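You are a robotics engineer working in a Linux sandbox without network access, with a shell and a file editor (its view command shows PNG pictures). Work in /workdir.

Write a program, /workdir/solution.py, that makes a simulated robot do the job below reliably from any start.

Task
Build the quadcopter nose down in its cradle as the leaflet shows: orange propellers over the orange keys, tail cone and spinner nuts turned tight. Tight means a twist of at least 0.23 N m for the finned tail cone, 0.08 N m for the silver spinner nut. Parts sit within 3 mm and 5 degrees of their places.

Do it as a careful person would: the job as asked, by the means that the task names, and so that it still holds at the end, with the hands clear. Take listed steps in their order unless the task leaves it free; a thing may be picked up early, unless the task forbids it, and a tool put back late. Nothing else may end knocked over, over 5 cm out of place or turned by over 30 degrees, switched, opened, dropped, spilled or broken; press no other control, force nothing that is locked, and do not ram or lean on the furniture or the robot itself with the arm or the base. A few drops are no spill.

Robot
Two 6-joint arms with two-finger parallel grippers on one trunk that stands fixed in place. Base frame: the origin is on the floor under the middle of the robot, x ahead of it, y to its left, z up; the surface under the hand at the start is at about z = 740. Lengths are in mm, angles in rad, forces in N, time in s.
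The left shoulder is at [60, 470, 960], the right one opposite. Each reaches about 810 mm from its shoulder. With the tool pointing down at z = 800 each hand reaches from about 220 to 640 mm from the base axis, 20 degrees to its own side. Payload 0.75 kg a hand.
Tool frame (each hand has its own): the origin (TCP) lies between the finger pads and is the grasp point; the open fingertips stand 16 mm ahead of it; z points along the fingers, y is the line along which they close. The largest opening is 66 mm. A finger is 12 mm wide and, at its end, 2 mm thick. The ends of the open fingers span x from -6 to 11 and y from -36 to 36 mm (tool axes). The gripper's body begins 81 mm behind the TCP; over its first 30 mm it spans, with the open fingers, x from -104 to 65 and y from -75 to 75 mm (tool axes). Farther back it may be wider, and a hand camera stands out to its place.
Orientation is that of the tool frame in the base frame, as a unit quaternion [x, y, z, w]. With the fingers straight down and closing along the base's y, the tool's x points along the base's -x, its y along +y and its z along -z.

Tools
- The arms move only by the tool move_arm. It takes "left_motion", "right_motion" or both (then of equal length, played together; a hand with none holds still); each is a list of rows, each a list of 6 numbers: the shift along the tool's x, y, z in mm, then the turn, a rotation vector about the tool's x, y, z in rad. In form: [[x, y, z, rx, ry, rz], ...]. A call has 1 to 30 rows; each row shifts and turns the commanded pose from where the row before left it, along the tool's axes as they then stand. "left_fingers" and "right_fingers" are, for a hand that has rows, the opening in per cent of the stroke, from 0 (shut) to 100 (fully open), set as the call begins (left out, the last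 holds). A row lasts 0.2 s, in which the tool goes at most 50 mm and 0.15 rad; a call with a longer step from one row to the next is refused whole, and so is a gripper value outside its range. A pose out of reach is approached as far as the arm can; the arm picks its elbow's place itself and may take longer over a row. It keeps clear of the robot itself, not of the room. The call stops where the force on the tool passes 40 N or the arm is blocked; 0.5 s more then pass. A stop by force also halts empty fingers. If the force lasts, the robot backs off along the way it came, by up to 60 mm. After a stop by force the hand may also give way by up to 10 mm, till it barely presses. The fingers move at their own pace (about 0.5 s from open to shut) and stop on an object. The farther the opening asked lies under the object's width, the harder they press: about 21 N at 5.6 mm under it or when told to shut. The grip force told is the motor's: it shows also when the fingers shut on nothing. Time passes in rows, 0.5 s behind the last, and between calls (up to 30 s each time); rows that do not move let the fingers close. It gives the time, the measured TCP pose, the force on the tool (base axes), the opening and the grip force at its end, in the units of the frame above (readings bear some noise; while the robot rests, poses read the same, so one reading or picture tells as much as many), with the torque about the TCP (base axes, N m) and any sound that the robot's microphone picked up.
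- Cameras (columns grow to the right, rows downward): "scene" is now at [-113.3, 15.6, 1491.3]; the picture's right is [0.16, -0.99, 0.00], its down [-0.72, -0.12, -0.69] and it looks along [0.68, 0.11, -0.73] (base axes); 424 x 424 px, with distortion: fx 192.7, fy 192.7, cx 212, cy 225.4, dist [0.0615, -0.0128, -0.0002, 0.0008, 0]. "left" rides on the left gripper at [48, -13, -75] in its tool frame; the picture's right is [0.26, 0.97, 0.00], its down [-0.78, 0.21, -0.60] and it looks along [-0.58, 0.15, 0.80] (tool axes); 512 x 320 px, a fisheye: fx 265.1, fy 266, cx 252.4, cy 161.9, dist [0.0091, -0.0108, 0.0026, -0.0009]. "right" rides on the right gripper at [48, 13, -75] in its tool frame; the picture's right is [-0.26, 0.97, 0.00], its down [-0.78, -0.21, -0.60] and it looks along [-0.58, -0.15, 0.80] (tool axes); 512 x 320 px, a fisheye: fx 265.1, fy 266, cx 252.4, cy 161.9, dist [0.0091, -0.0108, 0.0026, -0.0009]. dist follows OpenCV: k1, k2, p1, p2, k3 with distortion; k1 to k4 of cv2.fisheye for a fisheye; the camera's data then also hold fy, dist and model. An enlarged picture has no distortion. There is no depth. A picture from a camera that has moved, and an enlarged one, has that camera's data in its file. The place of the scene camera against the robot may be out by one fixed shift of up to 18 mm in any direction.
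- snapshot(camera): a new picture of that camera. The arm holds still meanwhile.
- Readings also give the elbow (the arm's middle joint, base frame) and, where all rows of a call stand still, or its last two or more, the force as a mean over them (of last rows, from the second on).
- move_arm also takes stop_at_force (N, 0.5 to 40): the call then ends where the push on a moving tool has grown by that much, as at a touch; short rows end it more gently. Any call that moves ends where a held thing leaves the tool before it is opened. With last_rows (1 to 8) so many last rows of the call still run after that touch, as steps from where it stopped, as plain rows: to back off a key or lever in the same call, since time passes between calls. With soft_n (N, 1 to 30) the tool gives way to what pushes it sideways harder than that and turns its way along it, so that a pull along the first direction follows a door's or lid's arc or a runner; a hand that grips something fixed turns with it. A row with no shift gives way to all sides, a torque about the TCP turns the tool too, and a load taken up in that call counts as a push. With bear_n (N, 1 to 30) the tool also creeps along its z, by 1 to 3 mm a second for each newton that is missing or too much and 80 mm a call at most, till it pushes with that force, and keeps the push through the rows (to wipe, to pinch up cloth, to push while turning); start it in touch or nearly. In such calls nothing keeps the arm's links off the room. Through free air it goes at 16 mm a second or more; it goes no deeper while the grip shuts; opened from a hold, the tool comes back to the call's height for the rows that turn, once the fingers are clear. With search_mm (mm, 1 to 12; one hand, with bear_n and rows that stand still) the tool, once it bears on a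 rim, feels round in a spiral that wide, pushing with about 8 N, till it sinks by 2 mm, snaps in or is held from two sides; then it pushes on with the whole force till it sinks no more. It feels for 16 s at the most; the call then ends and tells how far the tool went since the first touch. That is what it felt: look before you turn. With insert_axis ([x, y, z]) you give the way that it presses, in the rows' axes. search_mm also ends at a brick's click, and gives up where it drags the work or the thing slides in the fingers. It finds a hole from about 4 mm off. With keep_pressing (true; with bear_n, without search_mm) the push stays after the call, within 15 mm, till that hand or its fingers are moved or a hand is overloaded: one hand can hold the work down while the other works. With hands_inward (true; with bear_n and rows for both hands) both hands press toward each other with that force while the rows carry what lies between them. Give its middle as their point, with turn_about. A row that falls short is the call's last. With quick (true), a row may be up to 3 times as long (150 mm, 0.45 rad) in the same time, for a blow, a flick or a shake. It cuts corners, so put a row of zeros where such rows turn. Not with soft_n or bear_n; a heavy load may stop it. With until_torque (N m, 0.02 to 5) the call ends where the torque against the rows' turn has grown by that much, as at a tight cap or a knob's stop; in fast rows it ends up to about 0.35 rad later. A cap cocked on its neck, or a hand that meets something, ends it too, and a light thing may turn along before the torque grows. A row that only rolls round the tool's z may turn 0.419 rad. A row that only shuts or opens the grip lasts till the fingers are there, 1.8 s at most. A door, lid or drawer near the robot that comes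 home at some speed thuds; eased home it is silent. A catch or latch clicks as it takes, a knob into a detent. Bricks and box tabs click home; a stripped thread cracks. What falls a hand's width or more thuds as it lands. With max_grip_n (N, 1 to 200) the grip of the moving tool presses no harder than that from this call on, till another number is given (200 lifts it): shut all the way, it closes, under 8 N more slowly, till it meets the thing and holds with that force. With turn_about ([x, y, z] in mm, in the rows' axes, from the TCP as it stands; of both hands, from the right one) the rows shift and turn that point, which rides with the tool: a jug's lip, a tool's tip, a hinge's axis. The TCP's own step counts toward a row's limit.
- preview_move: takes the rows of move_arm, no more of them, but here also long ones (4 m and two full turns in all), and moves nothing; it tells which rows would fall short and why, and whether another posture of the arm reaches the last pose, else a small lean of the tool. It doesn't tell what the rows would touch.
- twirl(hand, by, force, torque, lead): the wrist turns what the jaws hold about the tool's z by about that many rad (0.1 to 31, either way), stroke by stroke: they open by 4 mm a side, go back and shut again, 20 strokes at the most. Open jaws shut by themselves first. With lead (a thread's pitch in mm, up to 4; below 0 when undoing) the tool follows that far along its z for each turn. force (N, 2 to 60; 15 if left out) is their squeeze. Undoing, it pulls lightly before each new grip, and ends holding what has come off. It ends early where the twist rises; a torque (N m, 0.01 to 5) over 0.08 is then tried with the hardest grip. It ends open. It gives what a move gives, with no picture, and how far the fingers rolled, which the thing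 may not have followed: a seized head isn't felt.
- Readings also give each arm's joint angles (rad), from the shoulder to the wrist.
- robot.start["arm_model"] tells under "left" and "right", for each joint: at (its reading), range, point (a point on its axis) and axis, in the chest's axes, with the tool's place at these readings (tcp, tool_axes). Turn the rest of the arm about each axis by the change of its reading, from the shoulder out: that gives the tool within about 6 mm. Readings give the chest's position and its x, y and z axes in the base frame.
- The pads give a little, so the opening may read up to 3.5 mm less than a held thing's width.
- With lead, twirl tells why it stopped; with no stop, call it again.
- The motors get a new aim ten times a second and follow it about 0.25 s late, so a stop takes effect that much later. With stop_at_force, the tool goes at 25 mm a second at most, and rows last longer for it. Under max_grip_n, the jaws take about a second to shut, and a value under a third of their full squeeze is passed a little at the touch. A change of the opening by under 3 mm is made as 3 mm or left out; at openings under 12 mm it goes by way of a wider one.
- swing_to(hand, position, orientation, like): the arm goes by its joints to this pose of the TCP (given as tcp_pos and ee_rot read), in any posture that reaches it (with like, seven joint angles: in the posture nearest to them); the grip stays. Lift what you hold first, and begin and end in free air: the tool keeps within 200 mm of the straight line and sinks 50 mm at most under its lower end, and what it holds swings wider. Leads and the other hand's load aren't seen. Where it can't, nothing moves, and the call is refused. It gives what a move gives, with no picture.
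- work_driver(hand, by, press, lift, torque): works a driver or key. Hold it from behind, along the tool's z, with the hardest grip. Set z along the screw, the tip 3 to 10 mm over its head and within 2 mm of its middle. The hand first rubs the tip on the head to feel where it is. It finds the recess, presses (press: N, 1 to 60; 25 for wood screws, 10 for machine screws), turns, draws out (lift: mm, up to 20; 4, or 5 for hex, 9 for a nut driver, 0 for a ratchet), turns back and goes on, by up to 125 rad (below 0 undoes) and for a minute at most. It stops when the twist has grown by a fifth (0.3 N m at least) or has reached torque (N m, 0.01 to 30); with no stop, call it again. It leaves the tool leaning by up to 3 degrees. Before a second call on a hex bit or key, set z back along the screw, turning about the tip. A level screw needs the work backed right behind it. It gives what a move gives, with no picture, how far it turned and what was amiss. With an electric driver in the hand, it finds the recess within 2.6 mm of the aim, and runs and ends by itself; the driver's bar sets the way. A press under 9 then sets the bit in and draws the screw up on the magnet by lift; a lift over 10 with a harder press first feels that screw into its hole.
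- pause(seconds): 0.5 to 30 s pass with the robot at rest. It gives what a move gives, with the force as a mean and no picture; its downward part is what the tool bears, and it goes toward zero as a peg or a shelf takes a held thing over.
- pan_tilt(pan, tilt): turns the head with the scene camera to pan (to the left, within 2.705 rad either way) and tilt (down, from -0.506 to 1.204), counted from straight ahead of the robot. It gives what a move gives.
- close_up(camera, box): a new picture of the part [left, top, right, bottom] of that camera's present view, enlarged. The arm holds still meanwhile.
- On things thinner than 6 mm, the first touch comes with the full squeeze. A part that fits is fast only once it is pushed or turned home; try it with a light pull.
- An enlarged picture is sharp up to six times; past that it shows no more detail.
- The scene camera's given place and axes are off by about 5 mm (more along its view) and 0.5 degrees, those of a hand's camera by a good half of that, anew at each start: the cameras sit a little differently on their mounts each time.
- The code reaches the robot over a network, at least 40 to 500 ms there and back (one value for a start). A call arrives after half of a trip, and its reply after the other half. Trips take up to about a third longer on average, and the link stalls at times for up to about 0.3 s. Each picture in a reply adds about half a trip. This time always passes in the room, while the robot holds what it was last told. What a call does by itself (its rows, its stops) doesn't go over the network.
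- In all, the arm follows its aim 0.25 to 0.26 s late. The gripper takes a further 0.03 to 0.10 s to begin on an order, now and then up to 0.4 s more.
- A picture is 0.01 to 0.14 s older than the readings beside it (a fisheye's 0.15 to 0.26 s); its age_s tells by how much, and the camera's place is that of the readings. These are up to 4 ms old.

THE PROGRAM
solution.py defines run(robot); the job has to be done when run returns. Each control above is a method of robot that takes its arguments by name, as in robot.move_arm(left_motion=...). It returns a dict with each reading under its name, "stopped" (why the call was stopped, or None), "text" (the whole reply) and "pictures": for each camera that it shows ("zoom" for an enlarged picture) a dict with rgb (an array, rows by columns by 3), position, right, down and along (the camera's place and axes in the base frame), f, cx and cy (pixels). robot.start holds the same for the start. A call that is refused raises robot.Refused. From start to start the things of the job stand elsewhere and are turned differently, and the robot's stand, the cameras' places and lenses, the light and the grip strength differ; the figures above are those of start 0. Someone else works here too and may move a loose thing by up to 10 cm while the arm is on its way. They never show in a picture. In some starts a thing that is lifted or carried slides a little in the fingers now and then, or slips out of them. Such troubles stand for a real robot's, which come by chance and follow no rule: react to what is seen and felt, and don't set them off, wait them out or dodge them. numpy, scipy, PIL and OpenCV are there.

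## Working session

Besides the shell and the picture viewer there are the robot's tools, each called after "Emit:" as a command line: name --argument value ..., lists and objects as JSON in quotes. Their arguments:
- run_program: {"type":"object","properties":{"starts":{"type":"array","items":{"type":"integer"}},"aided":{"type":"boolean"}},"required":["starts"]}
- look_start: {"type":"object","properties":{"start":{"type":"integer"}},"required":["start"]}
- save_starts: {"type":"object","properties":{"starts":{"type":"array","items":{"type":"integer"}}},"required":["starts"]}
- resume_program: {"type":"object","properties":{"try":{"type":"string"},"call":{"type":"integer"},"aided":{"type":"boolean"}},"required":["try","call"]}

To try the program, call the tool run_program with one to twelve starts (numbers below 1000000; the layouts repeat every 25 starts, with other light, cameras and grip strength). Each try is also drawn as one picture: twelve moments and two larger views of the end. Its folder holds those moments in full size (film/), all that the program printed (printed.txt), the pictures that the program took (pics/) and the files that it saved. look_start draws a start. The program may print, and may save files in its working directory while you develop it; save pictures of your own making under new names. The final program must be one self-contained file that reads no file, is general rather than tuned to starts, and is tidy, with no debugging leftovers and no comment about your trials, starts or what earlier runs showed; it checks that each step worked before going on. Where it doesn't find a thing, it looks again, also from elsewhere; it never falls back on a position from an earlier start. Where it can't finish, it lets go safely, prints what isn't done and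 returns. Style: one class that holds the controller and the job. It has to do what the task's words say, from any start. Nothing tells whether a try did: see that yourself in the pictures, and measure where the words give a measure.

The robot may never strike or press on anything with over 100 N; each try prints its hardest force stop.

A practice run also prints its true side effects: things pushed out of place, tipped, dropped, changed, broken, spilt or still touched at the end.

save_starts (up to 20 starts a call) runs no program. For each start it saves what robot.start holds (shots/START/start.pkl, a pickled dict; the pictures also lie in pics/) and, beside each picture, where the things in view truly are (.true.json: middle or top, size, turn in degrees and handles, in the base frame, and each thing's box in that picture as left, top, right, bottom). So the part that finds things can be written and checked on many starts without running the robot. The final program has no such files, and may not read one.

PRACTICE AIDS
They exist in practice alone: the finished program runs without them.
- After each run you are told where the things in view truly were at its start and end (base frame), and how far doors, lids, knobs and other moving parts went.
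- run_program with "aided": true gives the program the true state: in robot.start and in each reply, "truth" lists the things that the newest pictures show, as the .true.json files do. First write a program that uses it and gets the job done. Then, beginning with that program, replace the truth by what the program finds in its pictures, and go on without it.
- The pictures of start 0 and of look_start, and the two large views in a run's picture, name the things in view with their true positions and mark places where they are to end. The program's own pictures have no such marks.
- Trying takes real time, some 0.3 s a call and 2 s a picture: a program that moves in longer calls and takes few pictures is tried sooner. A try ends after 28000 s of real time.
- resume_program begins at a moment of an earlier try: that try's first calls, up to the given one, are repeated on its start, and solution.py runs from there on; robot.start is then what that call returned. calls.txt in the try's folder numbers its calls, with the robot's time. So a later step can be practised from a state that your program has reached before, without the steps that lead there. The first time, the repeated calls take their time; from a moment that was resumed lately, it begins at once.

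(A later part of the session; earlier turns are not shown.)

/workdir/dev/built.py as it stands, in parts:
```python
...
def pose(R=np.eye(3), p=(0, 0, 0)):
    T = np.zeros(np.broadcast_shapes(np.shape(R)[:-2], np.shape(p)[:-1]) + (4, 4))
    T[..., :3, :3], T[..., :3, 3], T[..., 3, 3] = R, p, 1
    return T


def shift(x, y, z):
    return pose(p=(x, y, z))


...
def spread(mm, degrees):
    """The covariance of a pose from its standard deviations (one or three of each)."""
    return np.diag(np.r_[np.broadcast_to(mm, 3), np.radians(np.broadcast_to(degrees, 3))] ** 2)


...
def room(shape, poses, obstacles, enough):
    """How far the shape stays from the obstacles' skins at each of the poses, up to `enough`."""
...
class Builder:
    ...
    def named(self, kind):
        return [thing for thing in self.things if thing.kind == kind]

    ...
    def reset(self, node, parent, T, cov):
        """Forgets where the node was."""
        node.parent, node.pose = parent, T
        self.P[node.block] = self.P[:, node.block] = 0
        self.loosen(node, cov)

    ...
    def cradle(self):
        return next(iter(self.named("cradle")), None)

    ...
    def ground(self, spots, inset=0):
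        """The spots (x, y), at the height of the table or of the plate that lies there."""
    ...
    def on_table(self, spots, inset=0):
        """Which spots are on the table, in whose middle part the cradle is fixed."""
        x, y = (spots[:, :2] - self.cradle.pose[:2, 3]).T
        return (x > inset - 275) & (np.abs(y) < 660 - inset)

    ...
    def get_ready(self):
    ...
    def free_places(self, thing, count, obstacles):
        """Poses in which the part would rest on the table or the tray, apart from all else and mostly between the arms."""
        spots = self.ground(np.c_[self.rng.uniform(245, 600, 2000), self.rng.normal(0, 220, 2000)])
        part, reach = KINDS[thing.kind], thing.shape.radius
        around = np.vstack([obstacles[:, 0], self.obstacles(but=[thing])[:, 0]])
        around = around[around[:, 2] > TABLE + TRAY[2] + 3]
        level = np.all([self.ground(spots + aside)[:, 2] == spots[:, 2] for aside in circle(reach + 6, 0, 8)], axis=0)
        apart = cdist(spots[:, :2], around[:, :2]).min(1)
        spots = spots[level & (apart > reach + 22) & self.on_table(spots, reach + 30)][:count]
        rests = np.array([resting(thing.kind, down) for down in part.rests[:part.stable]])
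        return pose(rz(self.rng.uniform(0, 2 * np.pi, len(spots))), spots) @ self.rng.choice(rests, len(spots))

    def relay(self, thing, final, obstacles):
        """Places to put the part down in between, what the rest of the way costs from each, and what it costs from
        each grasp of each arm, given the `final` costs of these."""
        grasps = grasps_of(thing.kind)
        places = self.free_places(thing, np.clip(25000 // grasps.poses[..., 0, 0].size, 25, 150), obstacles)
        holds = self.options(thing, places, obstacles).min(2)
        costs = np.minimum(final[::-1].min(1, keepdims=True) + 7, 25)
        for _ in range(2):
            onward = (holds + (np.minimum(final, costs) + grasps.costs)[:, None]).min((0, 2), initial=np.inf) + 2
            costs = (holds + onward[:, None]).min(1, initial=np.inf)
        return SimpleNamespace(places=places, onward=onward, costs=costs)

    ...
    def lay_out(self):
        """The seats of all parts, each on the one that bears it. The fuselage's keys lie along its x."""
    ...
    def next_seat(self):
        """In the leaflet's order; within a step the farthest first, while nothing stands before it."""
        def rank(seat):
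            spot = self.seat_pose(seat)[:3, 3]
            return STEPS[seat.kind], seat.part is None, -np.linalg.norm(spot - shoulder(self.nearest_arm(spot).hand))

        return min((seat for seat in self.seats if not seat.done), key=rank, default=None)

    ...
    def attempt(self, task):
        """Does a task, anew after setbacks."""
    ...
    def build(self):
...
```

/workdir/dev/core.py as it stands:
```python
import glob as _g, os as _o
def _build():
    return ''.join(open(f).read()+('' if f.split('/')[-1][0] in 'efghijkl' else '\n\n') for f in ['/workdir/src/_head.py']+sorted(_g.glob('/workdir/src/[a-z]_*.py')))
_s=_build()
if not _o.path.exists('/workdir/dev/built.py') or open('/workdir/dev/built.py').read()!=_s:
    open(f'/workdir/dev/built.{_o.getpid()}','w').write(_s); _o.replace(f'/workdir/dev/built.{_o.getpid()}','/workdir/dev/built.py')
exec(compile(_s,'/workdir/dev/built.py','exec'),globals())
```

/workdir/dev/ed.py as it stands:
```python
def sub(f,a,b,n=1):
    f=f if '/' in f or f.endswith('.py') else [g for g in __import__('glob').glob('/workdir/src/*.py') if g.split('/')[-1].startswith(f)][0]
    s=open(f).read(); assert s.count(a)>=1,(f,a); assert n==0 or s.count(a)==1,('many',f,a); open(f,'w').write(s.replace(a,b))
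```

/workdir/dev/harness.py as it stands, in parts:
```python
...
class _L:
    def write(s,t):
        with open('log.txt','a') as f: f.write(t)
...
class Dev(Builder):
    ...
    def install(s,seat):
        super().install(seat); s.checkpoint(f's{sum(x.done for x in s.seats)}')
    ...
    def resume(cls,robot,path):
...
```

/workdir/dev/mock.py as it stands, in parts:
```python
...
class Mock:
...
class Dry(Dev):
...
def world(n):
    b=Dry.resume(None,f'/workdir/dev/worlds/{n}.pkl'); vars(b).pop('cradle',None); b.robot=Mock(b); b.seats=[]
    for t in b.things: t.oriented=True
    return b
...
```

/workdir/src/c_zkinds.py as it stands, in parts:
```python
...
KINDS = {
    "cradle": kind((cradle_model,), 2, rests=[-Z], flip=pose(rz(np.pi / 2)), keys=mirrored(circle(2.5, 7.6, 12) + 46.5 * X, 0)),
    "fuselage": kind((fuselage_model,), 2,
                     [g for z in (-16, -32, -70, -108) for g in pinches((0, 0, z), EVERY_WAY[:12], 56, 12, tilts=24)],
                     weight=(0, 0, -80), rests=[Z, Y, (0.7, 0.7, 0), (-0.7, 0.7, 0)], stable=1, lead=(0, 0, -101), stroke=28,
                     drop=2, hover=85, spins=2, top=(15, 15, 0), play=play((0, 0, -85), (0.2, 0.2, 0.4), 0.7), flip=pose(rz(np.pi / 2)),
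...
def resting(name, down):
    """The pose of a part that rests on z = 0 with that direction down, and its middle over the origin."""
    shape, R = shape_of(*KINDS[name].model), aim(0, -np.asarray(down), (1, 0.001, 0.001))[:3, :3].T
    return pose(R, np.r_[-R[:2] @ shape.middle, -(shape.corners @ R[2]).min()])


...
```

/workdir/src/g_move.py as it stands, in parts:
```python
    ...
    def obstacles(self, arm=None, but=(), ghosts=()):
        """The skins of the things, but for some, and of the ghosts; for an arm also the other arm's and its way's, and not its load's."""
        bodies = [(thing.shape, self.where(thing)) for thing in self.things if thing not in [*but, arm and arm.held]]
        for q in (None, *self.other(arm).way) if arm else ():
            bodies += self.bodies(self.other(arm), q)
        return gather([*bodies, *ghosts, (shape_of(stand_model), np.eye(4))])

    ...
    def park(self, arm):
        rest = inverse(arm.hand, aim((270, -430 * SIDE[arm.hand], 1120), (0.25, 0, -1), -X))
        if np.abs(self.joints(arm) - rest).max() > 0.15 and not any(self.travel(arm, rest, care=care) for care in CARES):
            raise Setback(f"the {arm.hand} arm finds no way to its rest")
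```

```bash
cd /workdir; ls runs/045_start2/ runs/047_start22 | tr '\n' ' '; grep -n "stable" src/*.py | cut -c1-140; grep -h "slipped\|SETBACK" runs/047_start21/log.txt runs/047_start20/log.txt | cut -c1-200
```

```text
runs/045_start2/: calls.txt ck_s1.pkl ck_s10.pkl ck_s11.pkl ck_s12.pkl ck_s13.pkl ck_s14.pkl ck_s15.pkl ck_s16.pkl ck_s2.pkl ck_s3.pkl ck_s4.pkl ck_s5.pkl ck_s6.pkl ck_s7.pkl ck_s8.pkl ck_s9.pkl ck_t1.pkl ck_t2.pkl ck_t3.pkl ck_t4.pkl film film.png fits log.pkl log.txt moves.pkl pics printed.txt solution.py  runs/047_start22: calls.txt ck_fail.pkl ck_s1.pkl ck_s10.pkl ck_s11.pkl ck_s12.pkl ck_s2.pkl ck_s3.pkl ck_s4.pkl ck_s5.pkl ck_s6.pkl ck_s7.pkl ck_s8.pkl ck_s9.pkl ck_t1.pkl film film.png fits log.pkl log.txt moves.pkl pics printed.txt solution.py src/c_zkinds.py:54:# weight: its centre; rests: which of its directions may point down on the table, and stable: how many of these do
src/c_zkinds.py:62:                     weight=(0, 0, -80), rests=[Z, Y, (0.7, 0.7, 0), (-0.7, 0.7, 0)], stable=1, lead=(0, 0, -101), stroke
src/c_zkinds.py:70:                 weight=(-20, 0, -5), rests=[(-0.092, 0.996, 0), (-0.092, -0.996, 0), (0.15, 0, -0.989)], stable=2,
src/c_zkinds.py:75:                 weight=(0, 0, 30), rests=[-Z, X, Z], stable=3, lead=(0, 0, 0), stroke=70, drop=35, hover=20, spins=4, to
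src/c_zkinds.py:79:                       weight=(0, 0, 10), rests=[-Z, Z], stable=1, lead=(0, 0, 0), stroke=8.3, drop=0, hover=20, spins=4,
src/c_zkinds.py:83:                 weight=(0, 0, 25), rests=[-Z, (1, 1, -0.12)], stable=1, lead=(0, 0, 0), stroke=17.5, drop=3, hover=20, s
src/c_zkinds.py:87:                                   weight=(0, 0, 3), rests=[-Z, Z], stable=1, lead=(0, 0, 0), stroke=14.3, drop=5, hover=
src/c_zkinds.py:91:                weight=(0, 0, 7), rests=[-Z, X], stable=1, lead=(0, 0, 0), stroke=7.1, drop=4.8, hover=20, spins=24, top=
src/h_plan.py:57:        rests = np.array([resting(thing.kind, down) for down in part.rests[:part.stable]])
[194s cpu33 c98] SETBACK RuntimeError('the fingers do not come round the wing') grip:1978 < pick:2051 < pick_for:2109 < move_aside:2150 < clear_site:2602 < install:2611 < install:80 < advance:2692
[395s cpu45 c229] SETBACK RuntimeError('the fuselage jams') push_in:2273 < fit:2288 < install:2612 < install:80 < advance:2692
[1023s cpu81 c656] SETBACK RuntimeError('the pack jams') push_in:2273 < fit:2288 < install:2612 < install:80 < advance:2692
[1118s cpu87 c732] SETBACK RuntimeError('the pack jams') push_in:2273 < fit:2288 < install:2612 < install:80 < advance:2692
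[1226s cpu92 c816] SETBACK RuntimeError('the pack jams') push_in:2273 < fit:2288 < install:2612 < install:80 < advance:2692
[1238s cpu92 c820] SETBACK RuntimeError('the right arm was stopped: stopped in row 17 (right hand): the held thing left the tool; the commanded pose is now the measured one') send:1653 < follow:1665 <
[1369s cpu100 c934] SETBACK RuntimeError('the pack jams') push_in:2273 < fit:2288 < install:2612 < install:80 < advance:2692
[368s cpu52 c273] SETBACK RuntimeError('the left arm does not reach') slide:1796 < land:2226 < enter:2249 < fit:2287 < install:2612 < install:80 < advance:2692
[717s cpu79 c605] SETBACK RuntimeError('the pack jams') push_in:2273 < fit:2288 < install:2612 < install:80 < advance:2692
[812s cpu87 c726] SETBACK RuntimeError('the pack jams') push_in:2273 < fit:2288 < install:2612 < install:80 < advance:2692
[881s cpu93 c812] SETBACK RuntimeError('the pack jams') push_in:2273 < fit:2288 < install:2612 < install:80 < advance:2692
[941s cpu99 c894] SETBACK RuntimeError('the pack jams') push_in:2273 < fit:2288 < install:2612 < install:80 < advance:2692
[972s cpu101 c922] SETBACK RuntimeError('the right arm does not reach') slide:1796 < land:2226 < enter:2249 < fit:2287 < install:2612 < install:80 < advance:2692
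[990s cpu104 c937] SETBACK RuntimeError('the right arm was stopped: stopped in row 10 (right hand): the held thing left the tool; the commanded pose is now the measured one') send:1653 < follow:1665 <
```

```bash
cd /workdir; sed -n '/^def propeller_model/,/^def nut/p' src/c_parts.py; sed -n 60,149p src/f_zfind.py
```

```text
def propeller_model(colour, hand, hub=6.85, top=6.16, bore=2.87, level=3.02, tip=38.1, half0=2.39, half1=4.34,
                    half2=6.59, half3=6.44, half4=5.33, half5=3.83, half6=1.44, rise0=1.4, rise1=1.88, rise2=2.36,
                    rise3=1.95, rise4=1.22, rise5=0.68, rise6=0.12, root_thick=0.91, tip_thick=0.38, sweep0=0.01,
                    sweep1=0.25, sweep2=0.12, sweep3=-0.07, sweep4=-0.44, sweep5=-0.83, sweep6=-1.16):
    edge = np.c_[(6, 11, 17, 23.5, 30, 35, tip), (half0, half1, half2, half3, half4, half5, half6),
                 (rise0, rise1, rise2, rise3, rise4, rise5, rise6), (sweep0, sweep1, sweep2, sweep3, sweep4, sweep5, sweep6)]
    sections = [[(r, hand * (sweep + half * np.cos(a)), level + rise * (np.cos(a) + sweep / half) + thick * np.sin(a))
                 for a in EVERY_WAY[::3]]
                for (r, half, rise, sweep), thick in zip(edge, np.linspace(root_thick, tip_thick, len(edge)))]
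    blade = [solid(a + b, colour, 150) for a, b in zip(sections, sections[1:])]
    return [solid(lathe([(hub, 0), (hub, top)], 24), colour)] + round_about(blade, 2), [outline(circle(bore, top, 16), Z)]


def nut_model(grip=8.03, grip_top=9.16, r1=7.58, r2=7.3, r3=5.39, r4=2.34, top=18.0):
        for place in (place for name, place in self.duds if name == kind):
            spots = spots[np.linalg.norm(spots[:, :2] - place[:2], axis=1) > 15]
        likely = ((cv2.blur(ridges(picture)[0], window) > 0.17 / radius) & picture.covered
                  & (cv2.blur(np.float32(picture.tints[tint]), window) > share / 7))
        found = []
        for down, rise in itertools.product(part.rests, (0, 12) if "propeller" in kind else (0,)):
            rest = shift(0, 0, rise) @ resting(kind, down)
            middles = project(picture, apply(inv(picture.told), spots + apply(rest, shape.middle)))
            i = np.flatnonzero(((middles > 0) & (middles < picture.size - 1)).all(1))
            scores, poses = sweep(picture, shape, rest, len(part.turns) if tuple(down[:2]) == (0, 0) else 1,
                                  spots[i[likely[tuple(middles[i].astype(int).T[::-1])]]], level, part.swivel)
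            for _ in range((self.missing(kind) + 5) * bool(len(scores))):
                best = poses[scores.argmax()]
                found.append((scores.max(), best))
                apart = np.linalg.norm(apply(poses, shape.middle) - apply(best, shape.middle), axis=1)
                apart += shape.radius * np.linalg.norm(poses[:, :3, 2] - best[:3, 2], axis=1)
                scores[apart < np.clip(shape.radius / 3, 9, 25)] = 0
        found.sort(key=lambda item: -item[0])
        return [T for score, T in found[:3 * count + 3] if score > max(0.12, 0.5 * found[0][0])]

    def try_pose(self, picture, kind, T, screens):
        """Fits the kind near a pose at which it rests; a part may also lean on something."""
        shape, best = shape_of(*KINDS[kind].model), None
        A, reach = adjoint(inv(T) @ pose(p=apply(T, shape.middle))), np.clip(shape.radius / 12, 2, 8)
        for rise, lean in ((1, 1), (6, 12)) if kind in PARTS else ((12, 0.5),):
            cov = A @ spread((reach, reach, rise), (lean, lean, 400 / (shape.radius + 10))) @ A.T
            fit = best_fit(picture, shape, inv(picture.told) @ T, cov, screens, self.rng)
            if fit and (best is None or fit.quality > best.quality + 0.04):
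                best = fit
                fit.rest, fit.prior = T, A @ spread((50, 50, 6) if kind in PARTS else (50, 50, 0.8),
                                                    (8, 8, 40) if kind in PARTS else (0.15, 0.15, 40)) @ A.T
        return best

    @staticmethod
    def rate(picture, kind, fit, screens):
        """How surely the kind is there: by its edges that nothing else explains, its tint, and plain surroundings."""
        shape, (_, tint, share) = shape_of(*KINDS[kind].model), STOCK[kind]
        edges, inside = visible_edges(picture, shape, fit.pose, screens), silhouette(picture, shape, fit.pose)
        if len(edges.index) < 12 or not inside.any():
            return 0
        fits = match_peaks(*edge_peaks(picture, edges, 3), np.zeros(len(edges.index)), 1.2)[1]
        fresh = ~picture.known[tuple(edges.pixels.round().astype(int).T[::-1])]
        shown = len(fits) / len(visible_edges(picture, shape, fit.pose, border=-1e4).index)
        around = picture.smooth[grown(inside, 10 * picture.zoom) & ~grown(inside, round(2.6 * picture.zoom)) & ~picture.known]
        plain = 1 if shape.radius > 20 or not len(around) else np.mean(
            np.linalg.norm(around - np.median(around, 0), axis=1) < 0.14 * np.median(around[:, 0]))
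        fit.details = (fits.mean(), (fits * fresh).mean(), shown, picture.tints[tint][inside > 0].mean(), plain)  # DEV
        return ((fits * (0.3 + 0.7 * fresh)).mean() * min(1.3 * shown, 1) ** 0.5 * min(plain + 0.15, 1)
                * min(picture.tints[tint][inside > 0].mean() / share, 1) ** 0.5)

    def scan(self, camera, low, high, zoom):
        """Adds those of the missing things that the camera sees between two corners (x, y) of the table."""
        picture = self.overview(camera, low, high, zoom)
        turn = inv(self.where(camera)) @ picture.told
        screens = [(shape, inv(picture.told) @ T, margin) for shape, T, margin in self.screens(camera)]
        for shape, T, _ in screens:
            explain(picture, shape, T)
        for kind in STOCK if camera is self.scene else PARTS:
            count = 0
            while self.missing(kind) not in (0, count):
                count = self.missing(kind)
                fits = list(filter(None, (self.try_pose(picture, kind, T, screens) for T in self.candidates(picture, kind))))
                while fits and self.missing(kind):
                    rates = [self.rate(picture, kind, fit, screens) for fit in fits]
                    fit = fits.pop(np.argmax(rates))
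                    self.rated(picture, kind, fit, max(rates), sorted(rates)[:-1])  # DEV
                    if max(rates) < (0.3 if kind == "leaflet" else 0.48 if count == self.missing(kind) else 0.62):
                        break
                    thing = self.add_thing(kind, fit.rest, fit.prior)
                    self.take_fit(camera, thing, turn @ fit.pose, fit, fit_noise(picture, thing.shape, fit.pose))
                    screens.append((thing.shape, fit.pose, 0.3))
                    explain(picture, thing.shape, fit.pose)
                    fit.taken = True  # DEV
        self.scanned(picture)  # DEV

    def rated(self, *details):   # DEV
        pass   # DEV

    def scanned(self, *details):   # DEV
        pass   # DEV

    def scan_table(self):
        for arm in self.arms:
            self.park(arm)
        self.scan(self.scene, (200, -790), (1130, 910), 1)

    def scan_round(self, arm, spot, reach):
        self.scan(arm.camera, spot[:2] - reach, spot[:2] + reach, 2 if reach > 80 else 3)

    def nearest_arm(self, spot):
```

```bash
cd /workdir; cat > /tmp/e.py <<'EOF'
import sys; sys.path.insert(0,'/workdir/dev')
from ed import sub
import re
p='/workdir/src/c_zkinds.py'; s=open(p).read()
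s=s.replace('rests=[-Z, X], stable=1','rests=[-Z, X], stable=(0, 4)').replace('stable=1','stable=(0,)').replace('stable=2','stable=(0, 0)').replace('stable=3','stable=(0, 0, 0)')
s=s.replace('''and stable: how many of these do
# for putting it down;''','''and stable: what it costs to put
# it down on the first of these;''')
open(p,'w').write(s)
sub('h_','''"""Poses in which the part would rest on the table or the tray, apart from all else and mostly between the arms."""''','''"""Poses in which the part would rest on the table or the tray, apart from all else and mostly between the arms,
        and their costs."""''')
sub('h_','''        rests = np.array([resting(thing.kind, down) for down in part.rests[:part.stable]])
        return pose(rz(self.rng.uniform(0, 2 * np.pi, len(spots))), spots) @ self.rng.choice(rests, len(spots))''','''        rests, i = np.array([resting(thing.kind, down) for down in part.rests]), self.rng.choice(len(part.stable), len(spots))
        return pose(rz(self.rng.uniform(0, 2 * np.pi, len(spots))), spots) @ rests[i], np.take(part.stable, i)''')
sub('h_','''        places = self.free_places(thing, np.clip(25000 // grasps.poses[..., 0, 0].size, 25, 150), obstacles)
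''','''        places, extra = self.free_places(thing, np.clip(25000 // grasps.poses[..., 0, 0].size, 40, 150), obstacles)
''')
sub('h_','''.min((0, 2), initial=np.inf) + 2
''','''.min((0, 2), initial=np.inf) + 2 + extra
''')
EOF
python3 /tmp/e.py; cd dev; cat > drop.py <<'EOF'
"""planning test: a part has fallen somewhere in one of its rests"""
from mock import *
import harness
CK={'fuselage':None,'wing':(1,2,3,4),'pack':(5,),'controller':(6,),'cone':(7,),'propeller':(8,9,10,11),'nut':(12,13,14,15)}
import io
def trial(seed,kinds):
    rng=np.random.default_rng(seed); kind=kinds[seed%len(kinds)]
    run=rng.choice(['045_start2','045_start4','045_start9','045_start14']+['047_start13','047_start21','047_start22','047_start10','047_start11','047_start3']*(kind!='nut'))
    if kind=='fuselage':
        b=world(rng.choice([2,4,9,10,11,13,14,16,17,19,20,21,22,23])); b.get_ready(); b.lay_out()
    else:
        b=Dry.resume(None,f'/workdir/runs/{run}/ck_s{rng.choice(CK[kind])}.pkl'); b.robot=Mock(b)
    b.ntr=0; b.rng=rng; seat=b.next_seat(); parts=[t for t in b.named(seat.kind) if not t.fitted]; th=parts[0]
    for t in parts[1:]: b.things.remove(t)
    for a in b.arms: b.park(a)
    k=rng.integers(len(KINDS[th.kind].rests)); rest=resting(th.kind,KINDS[th.kind].rests[k])
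    while True:
        spot=b.ground((b.cradle.pose[:2,3]+(-60,0)+rng.normal(size=2)*(110,160))[None])
        T=pose(rz(rng.uniform(0,7)),spot[0]+.3*Z)@rest
        if b.on_table(spot,30)[0] and room(th.shape,(shift(0,0,2)@T)[None],b.obstacles(but=[th]),2)[0]>.5: break
    b.reset(th,None,T,spread(1,2)); t0=b.robot.t; out=io.StringIO(); harness.LOG=out; so=sys.stdout; sys.stdout=out
    try: b.attempt(lambda: b.install(seat)); res='ok'
    except KeyError: res='FAIL'
    finally: sys.stdout=so
    L=out.getvalue(); open(f'/tmp/mk/drop{seed}.log','w').write(L)
    print(seed,th.kind,'rest',k,spot[0].round(),'rel',(spot[0]-b.cradle.pose[:3,3])[:2].round(),res,'grips',L.count('] grip'),sorted(set(l[9:] for l in L.split('\n') if l.startswith('Setback:'))),flush=True)
kinds=sys.argv[3:] or list(CK)
for seed in range(int(sys.argv[1]),int(sys.argv[2])):
    try: trial(seed,kinds)
    except Exception: print(seed,traceback.format_exc()[-600:],flush=True)
EOF
export OPENBLAS_NUM_THREADS=1; (timeout 200 python3 mock.py 1 > /tmp/mk/1.log 2>&1 &); timeout 100 python3 drop.py 0 14; tail -2 /tmp/mk/1.log; grep SETBACK /tmp/mk/1.log | cut -c1-150
```

```text
0 fuselage rest 2 [310. -16. 740.] rel [-133.  -70.] ok grips 1 []
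1 wing rest 0 [446. 151. 740.] rel [-99. 106.] ok grips 3 []
2 pack rest 0 [616.  26. 740.] rel [126. -71.] ok grips 2 []
3 controller rest 0 [381.  63. 740.] rel [-110.  -34.] ok grips 1 []
4 cone rest 1 [283. 144. 740.] rel [-157. -105.] ok grips 2 []
5 white propeller rest 1 [649. -19. 740.] rel [ 165. -114.] FAIL grips 0 ['no hand gets at the white propeller.']
6 nut rest 1 [580. 103. 740.] rel [ 89. 105.] FAIL grips 0 ['no hand gets at the nut.']
7 fuselage rest 2 [320.  23. 740.] rel [-124.  -31.] ok grips 1 []
8 wing rest 0 [374. 387. 740.] rel [-66. 138.] ok grips 1 []
9 pack rest 2 [512. -18. 748.] rel [-32. -63.] ok grips 2 []
10 controller rest 1 [352. 269. 740.] rel [-87.  20.] ok grips 3 []
11 cone rest 0 [399. -86. 740.] rel [-93. -84.] ok grips 2 []
12 orange propeller rest 1 [506. 211. 740.] rel [ 22. 116.] FAIL grips 0 ['no hand gets at the orange propeller.']
13 nut rest 1 [530.  12. 748.] rel [45. 11.] FAIL grips 0 ['no hand gets at the nut.']
[2168s cpu54 c635]    stroke -197 [ 0.    0.01 -0.44] 14.961915989419763 [0, 0, 0.2] [] astray [-0.02 -0.01 -1.48]
[2168s cpu54 c635]    still True [14.96 14.96 14.96 14.96 14.96 14.96 14.96] [0.2 0.2 0.2 0.2 0.2 0.2 0.2] 14.229124335058271
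```

```bash
cd /workdir; pkill -f mock.py; cat > solution.py <<'EOF'
import sys; sys.path.insert(0,'/workdir/dev')
from harness import *
@guarded
def run(robot,box):
    b=Dev(robot); box.append(b); b.in_row=5; b.most=14; b.limit=4200; b.build()
EOF
cp solution.py /tmp/solution_dev.py; rm -rf /tmp/src_run49; cp -r src /tmp/src_run49; tail -2 /tmp/mk/1.log | cut -c1-100; df -h /workdir | tail -1; du -sh runs; tail -1 /tmp/mem.log
```

```text
The quadcopter is built.
END 1 2907.6999999999944 61.301617739
/dev/vda        252G  9.4G   72G  12% /
7.8G	runs
21:56:50 3984 408 3372 13 481 3576 225
```

Emit:
run_program --starts '[13,3,20,23,5,6,7,8,21]' --aided true

```text
start 13: the program ran to its end; ended at 2212 s after 1572 calls; force stops 1, the hardest at 49 N; side effects: none; picture: runs/049_start13/film.png
truly, at the start (base frame, mm): keyed fuselage middle [610.0, -175.0, 832.0], turned -90.0 degrees; green slim pack middle [612.0, -352.0, 776.0], turned 105.0 degrees; round controller middle [467.0, -72.0, 753.0], turned -67.0 degrees; motor wing middle [409.0, 372.0, 759.0], turned -15.0 degrees; orange propeller middle [480.0, -175.0, 761.0], turned -70.0 degrees; motor wing middle [363.0, 93.0, 775.0], turned 99.0 degrees; white propeller middle [480.0, -282.0, 761.0], turned -70.0 degrees; motor wing middle [625.0, 366.0, 766.0], turned -171.0 degrees; orange propeller middle [530.0, -175.0, 761.0], turned -70.0 degrees; motor wing middle [446.0, 201.0, 775.0], turned -178.0 degrees; white propeller middle [530.0, -282.0, 761.0], turned -70.0 degrees; finned tail cone middle [635.0, -20.0, 775.0], turned 26.0 degrees; silver spinner nut middle [449.0, -432.0, 749.0], turned -37.0 degrees; silver spinner nut middle [319.0, -331.0, 749.0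], turned 86.0 degrees; silver spinner nut middle [312.0, -156.0, 749.0], turned -173.0 degrees; craft parts holder middle [510.0, -250.0, 752.0], turned -90.0 degrees
truly, at the end (base frame, mm): keyed fuselage middle [540.0, 50.0, 838.0], turned -90.0 degrees; motor wing middle [541.0, 120.0, 914.0], turned 90.0 degrees; orange propeller middle [543.0, -55.0, 945.0], turned -139.0 degrees; motor wing middle [611.0, 52.0, 914.0], turned 1.0 degrees; white propeller middle [647.0, 53.0, 943.0], turned -91.0 degrees; motor wing middle [472.0, 50.0, 915.0], turned -180.0 degrees; orange propeller middle [541.0, 156.0, 943.0], turned -44.0 degrees; motor wing middle [542.0, -19.0, 915.0], turned -90.0 degrees; white propeller middle [436.0, 50.0, 946.0], turned -102.0 degrees; finned tail cone middle [542.0, 51.0, 959.0], turned -14.0 degrees; silver spinner nut middle [449.0, -432.0, 749.0], turned -37.0 degrees; silver spinner nut middle [648.0, 53.0, 955.0], turned 110.0 degrees; silver spinner nut middle [532.0, -53.0, 749.0], turned -10.0 degrees; silver spinner nut middle [312.0, -156.0, 749.0], turned -173.0 degrees; leaflet middle [840.0, 76.0, 873.0], turned -91.0 degrees; craft parts holder middle [510.0, -250.0, 752.0], turned -90.0 degrees
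Setback: the left arm was stopped: stopped in row 9 (left hand): the force on the tool passed its limit at 49 N (the readings are from after the stop); the commanded pose is now the measured one.
Setback: the left arm was stopped: stopped in row 8 (left hand): the held thing left the tool; the commanded pose is now the measured one.
Setback: the fingers missed the nut.
Setback: the left arm was stopped: stopped in row 9 (left hand): the held thing left the tool; the commanded pose is now the measured one.
Setback: the left arm was stopped: stopped in row 10 (left hand): the held thing left the tool; the commanded pose is now the measured one.
Setback: the fingers missed the nut.
Setback: the left arm was stopped: stopped in row 10 (left hand): the held thing left the tool; the commanded pose is now the measured one.
~~~~~~~~~~~~^^^^^^^^^^^^^^
  File "/workdir/dev/built.py", line 2709, in attempt
    self.troubled(error)  # DEV
    ~~~~~~~~~~~~~^^^^^^^
  File "/workdir/dev/harness.py", line 78, in troubled
    if s.ntr>getattr(s,'most',25) or s.setbacks>=getattr(s,'in_row',9): raise KeyError('stop')
                                                                        ^^^^^^^^^^^^^^^^^^^^^^
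KeyError: 'stop'

start 3: the program ran to its end; ended at 3040 s after 1776 calls; force stops 0; side effects: none; picture: runs/049_start3/film.png
truly, at the start (base frame, mm): keyed fuselage middle [566.0, -198.0, 832.0], turned -89.0 degrees; green slim pack middle [487.0, -476.0, 770.0], turned 175.0 degrees; round controller middle [312.0, -363.0, 757.0], turned 75.0 degrees; motor wing middle [356.0, 328.0, 777.0], turned -174.0 degrees; orange propeller middle [436.0, -199.0, 761.0], turned -69.0 degrees; motor wing middle [335.0, 9.0, 775.0], turned -95.0 degrees; white propeller middle [437.0, -306.0, 761.0], turned -69.0 degrees; motor wing middle [546.0, 124.0, 775.0], turned 79.0 degrees; orange propeller middle [486.0, -198.0, 761.0], turned -69.0 degrees; motor wing middle [403.0, 152.0, 775.0], turned 15.0 degrees; white propeller middle [487.0, -305.0, 761.0], turned -69.0 degrees; finned tail cone middle [629.0, -324.0, 779.0], turned -118.0 degrees; silver spinner nut middle [417.0, 90.0, 749.0], turned 42.0 degrees; silver spinner nut middle [346.0, -113.0, 749.0], turned 167.0 degrees; silver spinner nut middle [335.0, -160.0, 755.0], turned 102.0 degrees; craft parts holder middle [466.0, -274.0, 752.0], turned -89.0 degrees
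truly, at the end (base frame, mm): keyed fuselage middle [490.0, 0.0, 838.0], turned -90.0 degrees; green slim pack middle [491.0, 0.0, 884.0], turned -90.0 degrees; round controller middle [491.0, 0.0, 929.0], turned 0.0 degrees; motor wing middle [490.0, -69.0, 915.0], turned -90.0 degrees; orange propeller middle [491.0, 106.0, 944.0], turned -134.0 degrees; motor wing middle [560.0, 0.0, 915.0], turned 0.0 degrees; white propeller middle [596.0, -1.0, 944.0], turned 66.0 degrees; motor wing middle [491.0, 70.0, 914.0], turned 90.0 degrees; orange propeller middle [489.0, -105.0, 944.0], turned 164.0 degrees; motor wing middle [421.0, 1.0, 914.0], turned 180.0 degrees; white propeller middle [385.0, 1.0, 944.0], turned 45.0 degrees; finned tail cone middle [490.0, 0.0, 959.0], turned -162.0 degrees; silver spinner nut middle [490.0, -106.0, 957.0], turned 109.0 degrees; silver spinner nut middle [491.0, 106.0, 957.0], turned -165.0 degrees; silver spinner nut middle [384.0, 1.0, 957.0], turned 68.0 degrees; silver spinner nut middle [596.0, 0.0, 957.0], turned 59.0 degrees
Setback: the right arm does not reach.
Setback: the right arm was stopped: stopped in row 11 (right hand): the held thing left the tool; the commanded pose is now the measured one.
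The quadcopter is built.

start 20: the program ran to its end; ended at 2792 s after 1782 calls; force stops 0; side effects: none; picture: runs/049_start20/film.png
truly, at the start (base frame, mm): keyed fuselage middle [560.0, -125.0, 832.0], turned -90.0 degrees; green slim pack middle [500.0, -20.0, 770.0], turned -55.0 degrees; round controller middle [315.0, -388.0, 753.0], turned 23.0 degrees; motor wing middle [316.0, 252.0, 775.0], turned -162.0 degrees; orange propeller middle [430.0, -125.0, 761.0], turned -70.0 degrees; motor wing middle [406.0, 177.0, 778.0], turned 162.0 degrees; white propeller middle [430.0, -232.0, 761.0], turned -70.0 degrees; motor wing middle [639.0, 334.0, 775.0], turned -97.0 degrees; orange propeller middle [480.0, -125.0, 761.0], turned -70.0 degrees; motor wing middle [602.0, 189.0, 775.0], turned -7.0 degrees; white propeller middle [480.0, -232.0, 761.0], turned -70.0 degrees; finned tail cone middle [439.0, -431.0, 775.0], turned 116.0 degrees; silver spinner nut middle [316.0, -5.0, 749.0], turned -107.0 degrees; silver spinner nut middle [401.0, 18.0, 749.0], turned -20.0 degrees; silver spinner nut middle [546.0, -269.0, 755.0], turned 97.0 degrees; silver spinner nut middle [651.0, -174.0, 749.0], turned -139.0 degrees
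truly, at the end (base frame, mm): keyed fuselage middle [490.0, 100.0, 838.0], turned -91.0 degrees; green slim pack middle [489.0, 99.0, 885.0], turned -1.0 degrees; motor wing middle [420.0, 100.0, 914.0], turned 179.0 degrees; orange propeller middle [490.0, 204.0, 946.0], turned -35.0 degrees; motor wing middle [488.0, 30.0, 914.0], turned -91.0 degrees; white propeller middle [595.0, 97.0, 946.0], turned 118.0 degrees; motor wing middle [490.0, 169.0, 915.0], turned 89.0 degrees; orange propeller middle [487.0, -7.0, 943.0], turned -151.0 degrees; motor wing middle [559.0, 98.0, 915.0], turned -1.0 degrees; white propeller middle [383.0, 100.0, 943.0], turned -133.0 degrees; finned tail cone middle [489.0, 99.0, 959.0], turned -31.0 degrees; silver spinner nut middle [487.0, -7.0, 956.0], turned -54.0 degrees; silver spinner nut middle [490.0, 204.0, 958.0], turned 37.0 degrees; silver spinner nut middle [594.0, 97.0, 958.0], turned 135.0 degrees; silver spinner nut middle [383.0, 100.0, 956.0], turned -78.0 degrees; wing holder middle [460.0, 385.0, 755.0], turned -90.0 degrees
Setback: the wing is not where it was.
Setback: the nut is not seen on its motor.
Setback: the right arm was stopped: stopped in row 10 (right hand): the held thing left the tool; the commanded pose is now the measured one.
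The quadcopter is built.

start 23: the program ran to its end; ended at 2823 s after 1888 calls; force stops 0; side effects: none; picture: runs/049_start23/film.png
truly, at the start (base frame, mm): keyed fuselage middle [540.0, -173.0, 832.0], turned -95.0 degrees; green slim pack middle [604.0, -16.0, 770.0], turned 122.0 degrees; round controller middle [378.0, -362.0, 758.0], turned -127.0 degrees; motor wing middle [332.0, 373.0, 784.0], turned 59.0 degrees; orange propeller middle [411.0, -163.0, 761.0], turned -75.0 degrees; motor wing middle [373.0, 489.0, 778.0], turned -54.0 degrees; white propeller middle [402.0, -269.0, 761.0], turned -75.0 degrees; motor wing middle [598.0, 178.0, 775.0], turned -77.0 degrees; orange propeller middle [460.0, -167.0, 761.0], turned -75.0 degrees; motor wing middle [686.0, 363.0, 775.0], turned -169.0 degrees; white propeller middle [452.0, -273.0, 761.0], turned -75.0 degrees; finned tail cone middle [686.0, -213.0, 775.0], turned -9.0 degrees; silver spinner nut middle [416.0, -44.0, 749.0], turned -88.0 degrees; silver spinner nut middle [362.0, -6.0, 749.0], turned 38.0 degrees; silver spinner nut middle [457.0, -3.0, 749.0], turned 100.0 degrees; silver spinner nut middle [363.0, 47.0, 749.0], turned 147.0 degrees
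truly, at the end (base frame, mm): keyed fuselage middle [490.0, 100.0, 838.0], turned 90.0 degrees; round controller middle [491.0, 100.0, 929.0], turned 91.0 degrees; motor wing middle [491.0, 30.0, 914.0], turned -90.0 degrees; orange propeller middle [491.0, -5.0, 944.0], turned -149.0 degrees; motor wing middle [560.0, 100.0, 914.0], turned 0.0 degrees; white propeller middle [596.0, 100.0, 944.0], turned -44.0 degrees; motor wing middle [490.0, 169.0, 915.0], turned 90.0 degrees; orange propeller middle [489.0, 206.0, 945.0], turned 148.0 degrees; motor wing middle [421.0, 99.0, 914.0], turned -180.0 degrees; white propeller middle [385.0, 98.0, 944.0], turned 70.0 degrees; finned tail cone middle [490.0, 100.0, 959.0], turned -29.0 degrees; silver spinner nut middle [491.0, -6.0, 957.0], turned -78.0 degrees; silver spinner nut middle [596.0, 100.0, 957.0], turned 50.0 degrees; silver spinner nut middle [490.0, 205.0, 957.0], turned -131.0 degrees; silver spinner nut middle [385.0, 99.0, 957.0], turned -161.0 degrees; wing holder middle [441.0, 387.0, 755.0], turned -97.0 degrees
Setback: the wing is not where it was.
Setback: the left arm was stopped: stopped in row 10 (left hand): the held thing left the tool; the commanded pose is now the measured one.
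The quadcopter is built.

start 5: the program ran to its end; ended at 2874 s after 1568 calls; force stops 0; side effects: none; picture: runs/049_start5/film.png
truly, at the start (base frame, mm): keyed fuselage middle [501.0, -278.0, 832.0], turned -92.0 degrees; green slim pack middle [312.0, -136.0, 770.0], turned -167.0 degrees; round controller middle [253.0, -405.0, 759.0], turned 15.0 degrees; motor wing middle [613.0, 212.0, 775.0], turned -73.0 degrees; orange propeller middle [371.0, -273.0, 761.0], turned -72.0 degrees; motor wing middle [267.0, 218.0, 757.0], turned -96.0 degrees; white propeller middle [367.0, -380.0, 761.0], turned -72.0 degrees; motor wing middle [424.0, 70.0, 775.0], turned -129.0 degrees; orange propeller middle [421.0, -275.0, 761.0], turned -72.0 degrees; motor wing middle [459.0, 297.0, 756.0], turned -39.0 degrees; white propeller middle [417.0, -382.0, 761.0], turned -72.0 degrees; finned tail cone middle [523.0, -475.0, 779.0], turned -171.0 degrees; silver spinner nut middle [587.0, -142.0, 749.0], turned -173.0 degrees; silver spinner nut middle [289.0, -564.0, 749.0], turned -100.0 degrees; silver spinner nut middle [574.0, -224.0, 749.0], turned 114.0 degrees; silver spinner nut middle [435.0, -500.0, 749.0], turned 177.0 degrees
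truly, at the end (base frame, mm): keyed fuselage middle [440.0, -50.0, 838.0], turned -91.0 degrees; green slim pack middle [440.0, -50.0, 885.0], turned -91.0 degrees; motor wing middle [441.0, 19.0, 915.0], turned 89.0 degrees; orange propeller middle [442.0, 55.0, 945.0], turned 73.0 degrees; motor wing middle [371.0, -50.0, 915.0], turned 179.0 degrees; white propeller middle [546.0, -52.0, 944.0], turned -127.0 degrees; motor wing middle [510.0, -52.0, 914.0], turned -1.0 degrees; orange propeller middle [439.0, -157.0, 943.0], turned -134.0 degrees; motor wing middle [440.0, -120.0, 914.0], turned -91.0 degrees; white propeller middle [335.0, -50.0, 945.0], turned -135.0 degrees; finned tail cone middle [440.0, -51.0, 959.0], turned -166.0 degrees; silver spinner nut middle [439.0, -157.0, 956.0], turned 180.0 degrees; silver spinner nut middle [335.0, -50.0, 957.0], turned -51.0 degrees; silver spinner nut middle [442.0, 55.0, 958.0], turned 108.0 degrees; silver spinner nut middle [546.0, -53.0, 957.0], turned -12.0 degrees; craft parts holder middle [397.0, -349.0, 752.0], turned -92.0 degrees
The quadcopter is built.

start 6: the program ran to its end; ended at 3166 s after 2166 calls; force stops 0; side effects: none; picture: runs/049_start6/film.png
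truly, at the start (base frame, mm): keyed fuselage middle [610.0, -75.0, 832.0], turned -90.0 degrees; green slim pack middle [382.0, 135.0, 770.0], turned 96.0 degrees; round controller middle [504.0, -328.0, 753.0], turned -84.0 degrees; motor wing middle [388.0, 350.0, 758.0], turned -20.0 degrees; orange propeller middle [480.0, -75.0, 761.0], turned -70.0 degrees; motor wing middle [509.0, 326.0, 763.0], turned 144.0 degrees; white propeller middle [480.0, -182.0, 761.0], turned -70.0 degrees; motor wing middle [365.0, 206.0, 775.0], turned 172.0 degrees; orange propeller middle [530.0, -75.0, 761.0], turned -70.0 degrees; motor wing middle [507.0, 523.0, 752.0], turned -157.0 degrees; white propeller middle [530.0, -182.0, 761.0], turned -70.0 degrees; finned tail cone middle [654.0, -239.0, 781.0], turned 16.0 degrees; silver spinner nut middle [471.0, -268.0, 755.0], turned -33.0 degrees; silver spinner nut middle [429.0, 12.0, 749.0], turned 81.0 degrees; craft parts holder middle [510.0, -150.0, 752.0], turned -90.0 degrees; wing holder middle [482.0, 351.0, 755.0], turned -92.0 degrees
truly, at the end (base frame, mm): keyed fuselage middle [540.0, 150.0, 838.0], turned -91.0 degrees; green slim pack middle [540.0, 150.0, 885.0], turned -1.0 degrees; round controller middle [539.0, 149.0, 929.0], turned 89.0 degrees; motor wing middle [540.0, 218.0, 915.0], turned 89.0 degrees; motor wing middle [538.0, 79.0, 914.0], turned -91.0 degrees; white propeller middle [644.0, 146.0, 946.0], turned -133.0 degrees; motor wing middle [609.0, 148.0, 915.0], turned -1.0 degrees; motor wing middle [470.0, 150.0, 914.0], turned 179.0 degrees; white propeller middle [433.0, 151.0, 943.0], turned -128.0 degrees; finned tail cone middle [539.0, 148.0, 959.0], turned -76.0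 degrees; silver spinner nut middle [644.0, 147.0, 958.0], turned 65.0 degrees; silver spinner nut middle [536.0, 43.0, 955.0], turned 93.0 degrees; leaflet middle [820.0, 277.0, 873.0], turned -92.0 degrees; wing holder middle [482.0, 351.0, 755.0], turned -92.0 degrees
Setback: the controller is not where it was.
Setback: the cone has moved.
Setback: the cone has moved.
Setback: the white propeller is not in its seat.
Setback: no hand gets at the white propeller.
Setback: no hand gets at the white propeller.
Setback: no hand gets at the white propeller.
Setback: no hand gets at the white propeller.
Setback: no hand gets at the white propeller.
~~~~~~~~~~~~^^^^^^^^^^^^^^
  File "/workdir/dev/built.py", line 2709, in attempt
    self.troubled(error)  # DEV
    ~~~~~~~~~~~~~^^^^^^^
  File "/workdir/dev/harness.py", line 78, in troubled
    if s.ntr>getattr(s,'most',25) or s.setbacks>=getattr(s,'in_row',9): raise KeyError('stop')
                                                                        ^^^^^^^^^^^^^^^^^^^^^^
KeyError: 'stop'

start 7: the program ran to its end; ended at 2846 s after 1903 calls; force stops 0; side effects: none; picture: runs/049_start7/film.png
truly, at the start (base frame, mm): keyed fuselage middle [510.0, -288.0, 832.0], turned -89.0 degrees; green slim pack middle [366.0, -508.0, 773.0], turned 50.0 degrees; round controller middle [392.0, -197.0, 753.0], turned -161.0 degrees; motor wing middle [442.0, 243.0, 758.0], turned -17.0 degrees; orange propeller middle [380.0, -291.0, 761.0], turned -69.0 degrees; motor wing middle [535.0, 174.0, 777.0], turned -86.0 degrees; white propeller middle [383.0, -398.0, 761.0], turned -69.0 degrees; motor wing middle [431.0, 78.0, 775.0], turned -149.0 degrees; orange propeller middle [430.0, -290.0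, 761.0], turned -69.0 degrees; motor wing middle [293.0, 18.0, 775.0], turned -140.0 degrees; white propeller middle [433.0, -397.0, 761.0], turned -69.0 degrees; finned tail cone middle [541.0, -123.0, 775.0], turned 163.0 degrees; silver spinner nut middle [274.0, -315.0, 755.0], turned -108.0 degrees; silver spinner nut middle [295.0, -385.0, 755.0], turned -150.0 degrees; silver spinner nut middle [261.0, -131.0, 749.0], turned 110.0 degrees; silver spinner nut middle [443.0, -547.0, 749.0], turned 51.0 degrees
truly, at the end (base frame, mm): keyed fuselage middle [440.0, -50.0, 838.0], turned -91.0 degrees; green slim pack middle [441.0, -50.0, 885.0], turned 89.0 degrees; round controller middle [440.0, -51.0, 929.0], turned 180.0 degrees; motor wing middle [439.0, -120.0, 914.0], turned -91.0 degrees; orange propeller middle [441.0, 56.0, 945.0], turned -107.0 degrees; motor wing middle [371.0, -49.0, 915.0], turned 179.0 degrees; white propeller middle [545.0, -51.0, 944.0], turned -111.0 degrees; motor wing middle [510.0, -51.0, 914.0], turned -1.0 degrees; orange propeller middle [439.0, -156.0, 944.0], turned 43.0 degrees; motor wing middle [441.0, 19.0, 915.0], turned 89.0 degrees; white propeller middle [335.0, -49.0, 944.0], turned 43.0 degrees; finned tail cone middle [440.0, -51.0, 959.0], turned 75.0 degrees; silver spinner nut middle [441.0, 55.0, 957.0], turned -129.0 degrees; silver spinner nut middle [546.0, -52.0, 957.0], turned 74.0 degrees; silver spinner nut middle [439.0, -156.0, 956.0], turned 137.0 degrees; silver spinner nut middle [334.0, -49.0, 957.0], turned 83.0 degrees
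Setback: the right arm was stopped: stopped in row 7 (right hand): the held thing left the tool; the commanded pose is now the measured one.
Setback: the fingers missed the nut.
Setback: the right arm was stopped: stopped in row 9 (right hand): the held thing left the tool; the commanded pose is now the measured one.
Setback: the nut is not where it was.
Setback: the nut has moved.
The quadcopter is built.

start 8: the program ran to its end; ended at 2792 s after 1861 calls; force stops 0; side effects: none; picture: runs/049_start8/film.png
truly, at the start (base frame, mm): keyed fuselage middle [501.0, -79.0, 832.0], turned -84.0 degrees; green slim pack middle [634.0, 53.0, 770.0], turned -6.0 degrees; round controller middle [416.0, -433.0, 753.0], turned -176.0 degrees; motor wing middle [368.0, 331.0, 777.0], turned -50.0 degrees; orange propeller middle [372.0, -93.0, 761.0], turned -64.0 degrees; motor wing middle [610.0, 267.0, 775.0], turned 54.0 degrees; white propeller middle [384.0, -199.0, 761.0], turned -64.0 degrees; motor wing middle [486.0, 421.0, 787.0], turned -95.0 degrees; orange propeller middle [422.0, -87.0, 761.0], turned -64.0 degrees; motor wing middle [706.0, 424.0, 775.0], turned 140.0 degrees; white propeller middle [433.0, -194.0, 761.0], turned -64.0 degrees; finned tail cone middle [549.0, -198.0, 781.0], turned -144.0 degrees; silver spinner nut middle [586.0, -408.0, 749.0], turned 22.0 degrees; silver spinner nut middle [384.0, 52.0, 749.0], turned -153.0 degrees; silver spinner nut middle [284.0, -65.0, 755.0], turned 10.0 degrees; silver spinner nut middle [334.0, -175.0, 755.0], turned 155.0 degrees
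truly, at the end (base frame, mm): keyed fuselage middle [490.0, 100.0, 838.0], turned 89.0 degrees; green slim pack middle [489.0, 99.0, 885.0], turned 89.0 degrees; round controller middle [489.0, 99.0, 929.0], turned 179.0 degrees; motor wing middle [558.0, 98.0, 916.0], turned -1.0 degrees; orange propeller middle [490.0, 204.0, 946.0], turned -47.0 degrees; motor wing middle [490.0, 168.0, 915.0], turned 89.0 degrees; white propeller middle [594.0, 97.0, 946.0], turned -78.0 degrees; motor wing middle [488.0, 29.0, 914.0], turned -91.0 degrees; orange propeller middle [487.0, -7.0, 943.0], turned -157.0 degrees; motor wing middle [419.0, 100.0, 913.0], turned 179.0 degrees; white propeller middle [383.0, 100.0, 943.0], turned -134.0 degrees; finned tail cone middle [488.0, 98.0, 959.0], turned 119.0 degrees; silver spinner nut middle [490.0, 204.0, 958.0], turned 150.0 degrees; silver spinner nut middle [382.0, 100.0, 955.0], turned -116.0 degrees; silver spinner nut middle [486.0, -7.0, 956.0], turned -150.0 degrees; silver spinner nut middle [594.0, 97.0, 959.0], turned -145.0 degrees
Setback: the fingers missed the nut.
Setback: the left arm was stopped: stopped in row 8 (left hand): the held thing left the tool; the commanded pose is now the measured one.
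The quadcopter is built.

start 21: the program ran to its end; ended at 4201 s after 2204 calls; force stops 0; side effects: tq nut3 is still touched; picture: runs/049_start21/film.png
truly, at the start (base frame, mm): keyed fuselage middle [616.0, -189.0, 832.0], turned -89.0 degrees; green slim pack middle [401.0, -197.0, 776.0], turned -35.0 degrees; round controller middle [576.0, -85.0, 753.0], turned 68.0 degrees; motor wing middle [456.0, 401.0, 757.0], turned -93.0 degrees; orange propeller middle [486.0, -191.0, 761.0], turned -69.0 degrees; motor wing middle [644.0, 187.0, 775.0], turned -102.0 degrees; white propeller middle [487.0, -298.0, 761.0], turned -69.0 degrees; motor wing middle [614.0, 453.0, 778.0], turned -133.0 degrees; orange propeller middle [536.0, -190.0, 761.0], turned -69.0 degrees; motor wing middle [505.0, 195.0, 775.0], turned 123.0 degrees; white propeller middle [537.0, -297.0, 761.0], turned -69.0 degrees; finned tail cone middle [681.0, -350.0, 779.0], turned -124.0 degrees; silver spinner nut middle [365.0, -419.0, 749.0], turned 48.0 degrees; silver spinner nut middle [478.0, -429.0, 749.0], turned 135.0 degrees; silver spinner nut middle [423.0, -97.0, 749.0], turned -41.0 degrees; silver spinner nut middle [435.0, -13.0, 749.0], turned 52.0 degrees
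truly, at the end (base frame, mm): keyed fuselage middle [540.0, 50.0, 838.0], turned -90.0 degrees; green slim pack middle [539.0, 50.0, 885.0], turned 1.0 degrees; motor wing middle [469.0, 49.0, 913.0], turned -179.0 degrees; orange propeller middle [539.0, -56.0, 945.0], turned 15.0 degrees; motor wing middle [539.0, -20.0, 915.0], turned -90.0 degrees; white propeller middle [432.0, 50.0, 943.0], turned -150.0 degrees; motor wing middle [538.0, 119.0, 914.0], turned 90.0 degrees; orange propeller middle [537.0, 155.0, 944.0], turned 118.0 degrees; motor wing middle [608.0, 51.0, 916.0], turned 0.0 degrees; finned tail cone middle [538.0, 50.0, 959.0], turned -119.0 degrees; silver spinner nut middle [537.0, 156.0, 957.0], turned 176.0 degrees; silver spinner nut middle [643.0, 51.0, 959.0], turned -128.0 degrees; silver spinner nut middle [539.0, -56.0, 957.0], turned -127.0 degrees; silver spinner nut middle [432.0, 50.0, 959.0], turned 95.0 degrees; craft parts holder middle [517.0, -265.0, 752.0], turned -89.0 degrees; wing holder middle [541.0, 356.0, 755.0], turned -93.0 degrees
Setback: the left arm does not reach.
Setback: the left hand does not turn the nut.
built.py", line 1670, in follow
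    reply = self.send(arm, forward(arm.hand, aims), opening, **options)
  File "/workdir/dev/built.py", line 1656, in send
    reply = self.call("move_arm", **motion, **options)
  File "/workdir/dev/harness.py", line 29, in call
    if s.now>getattr(s,'limit',3600): raise KeyError('time')
                                      ^^^^^^^^^^^^^^^^^^^^^^
KeyError: 'time'
```

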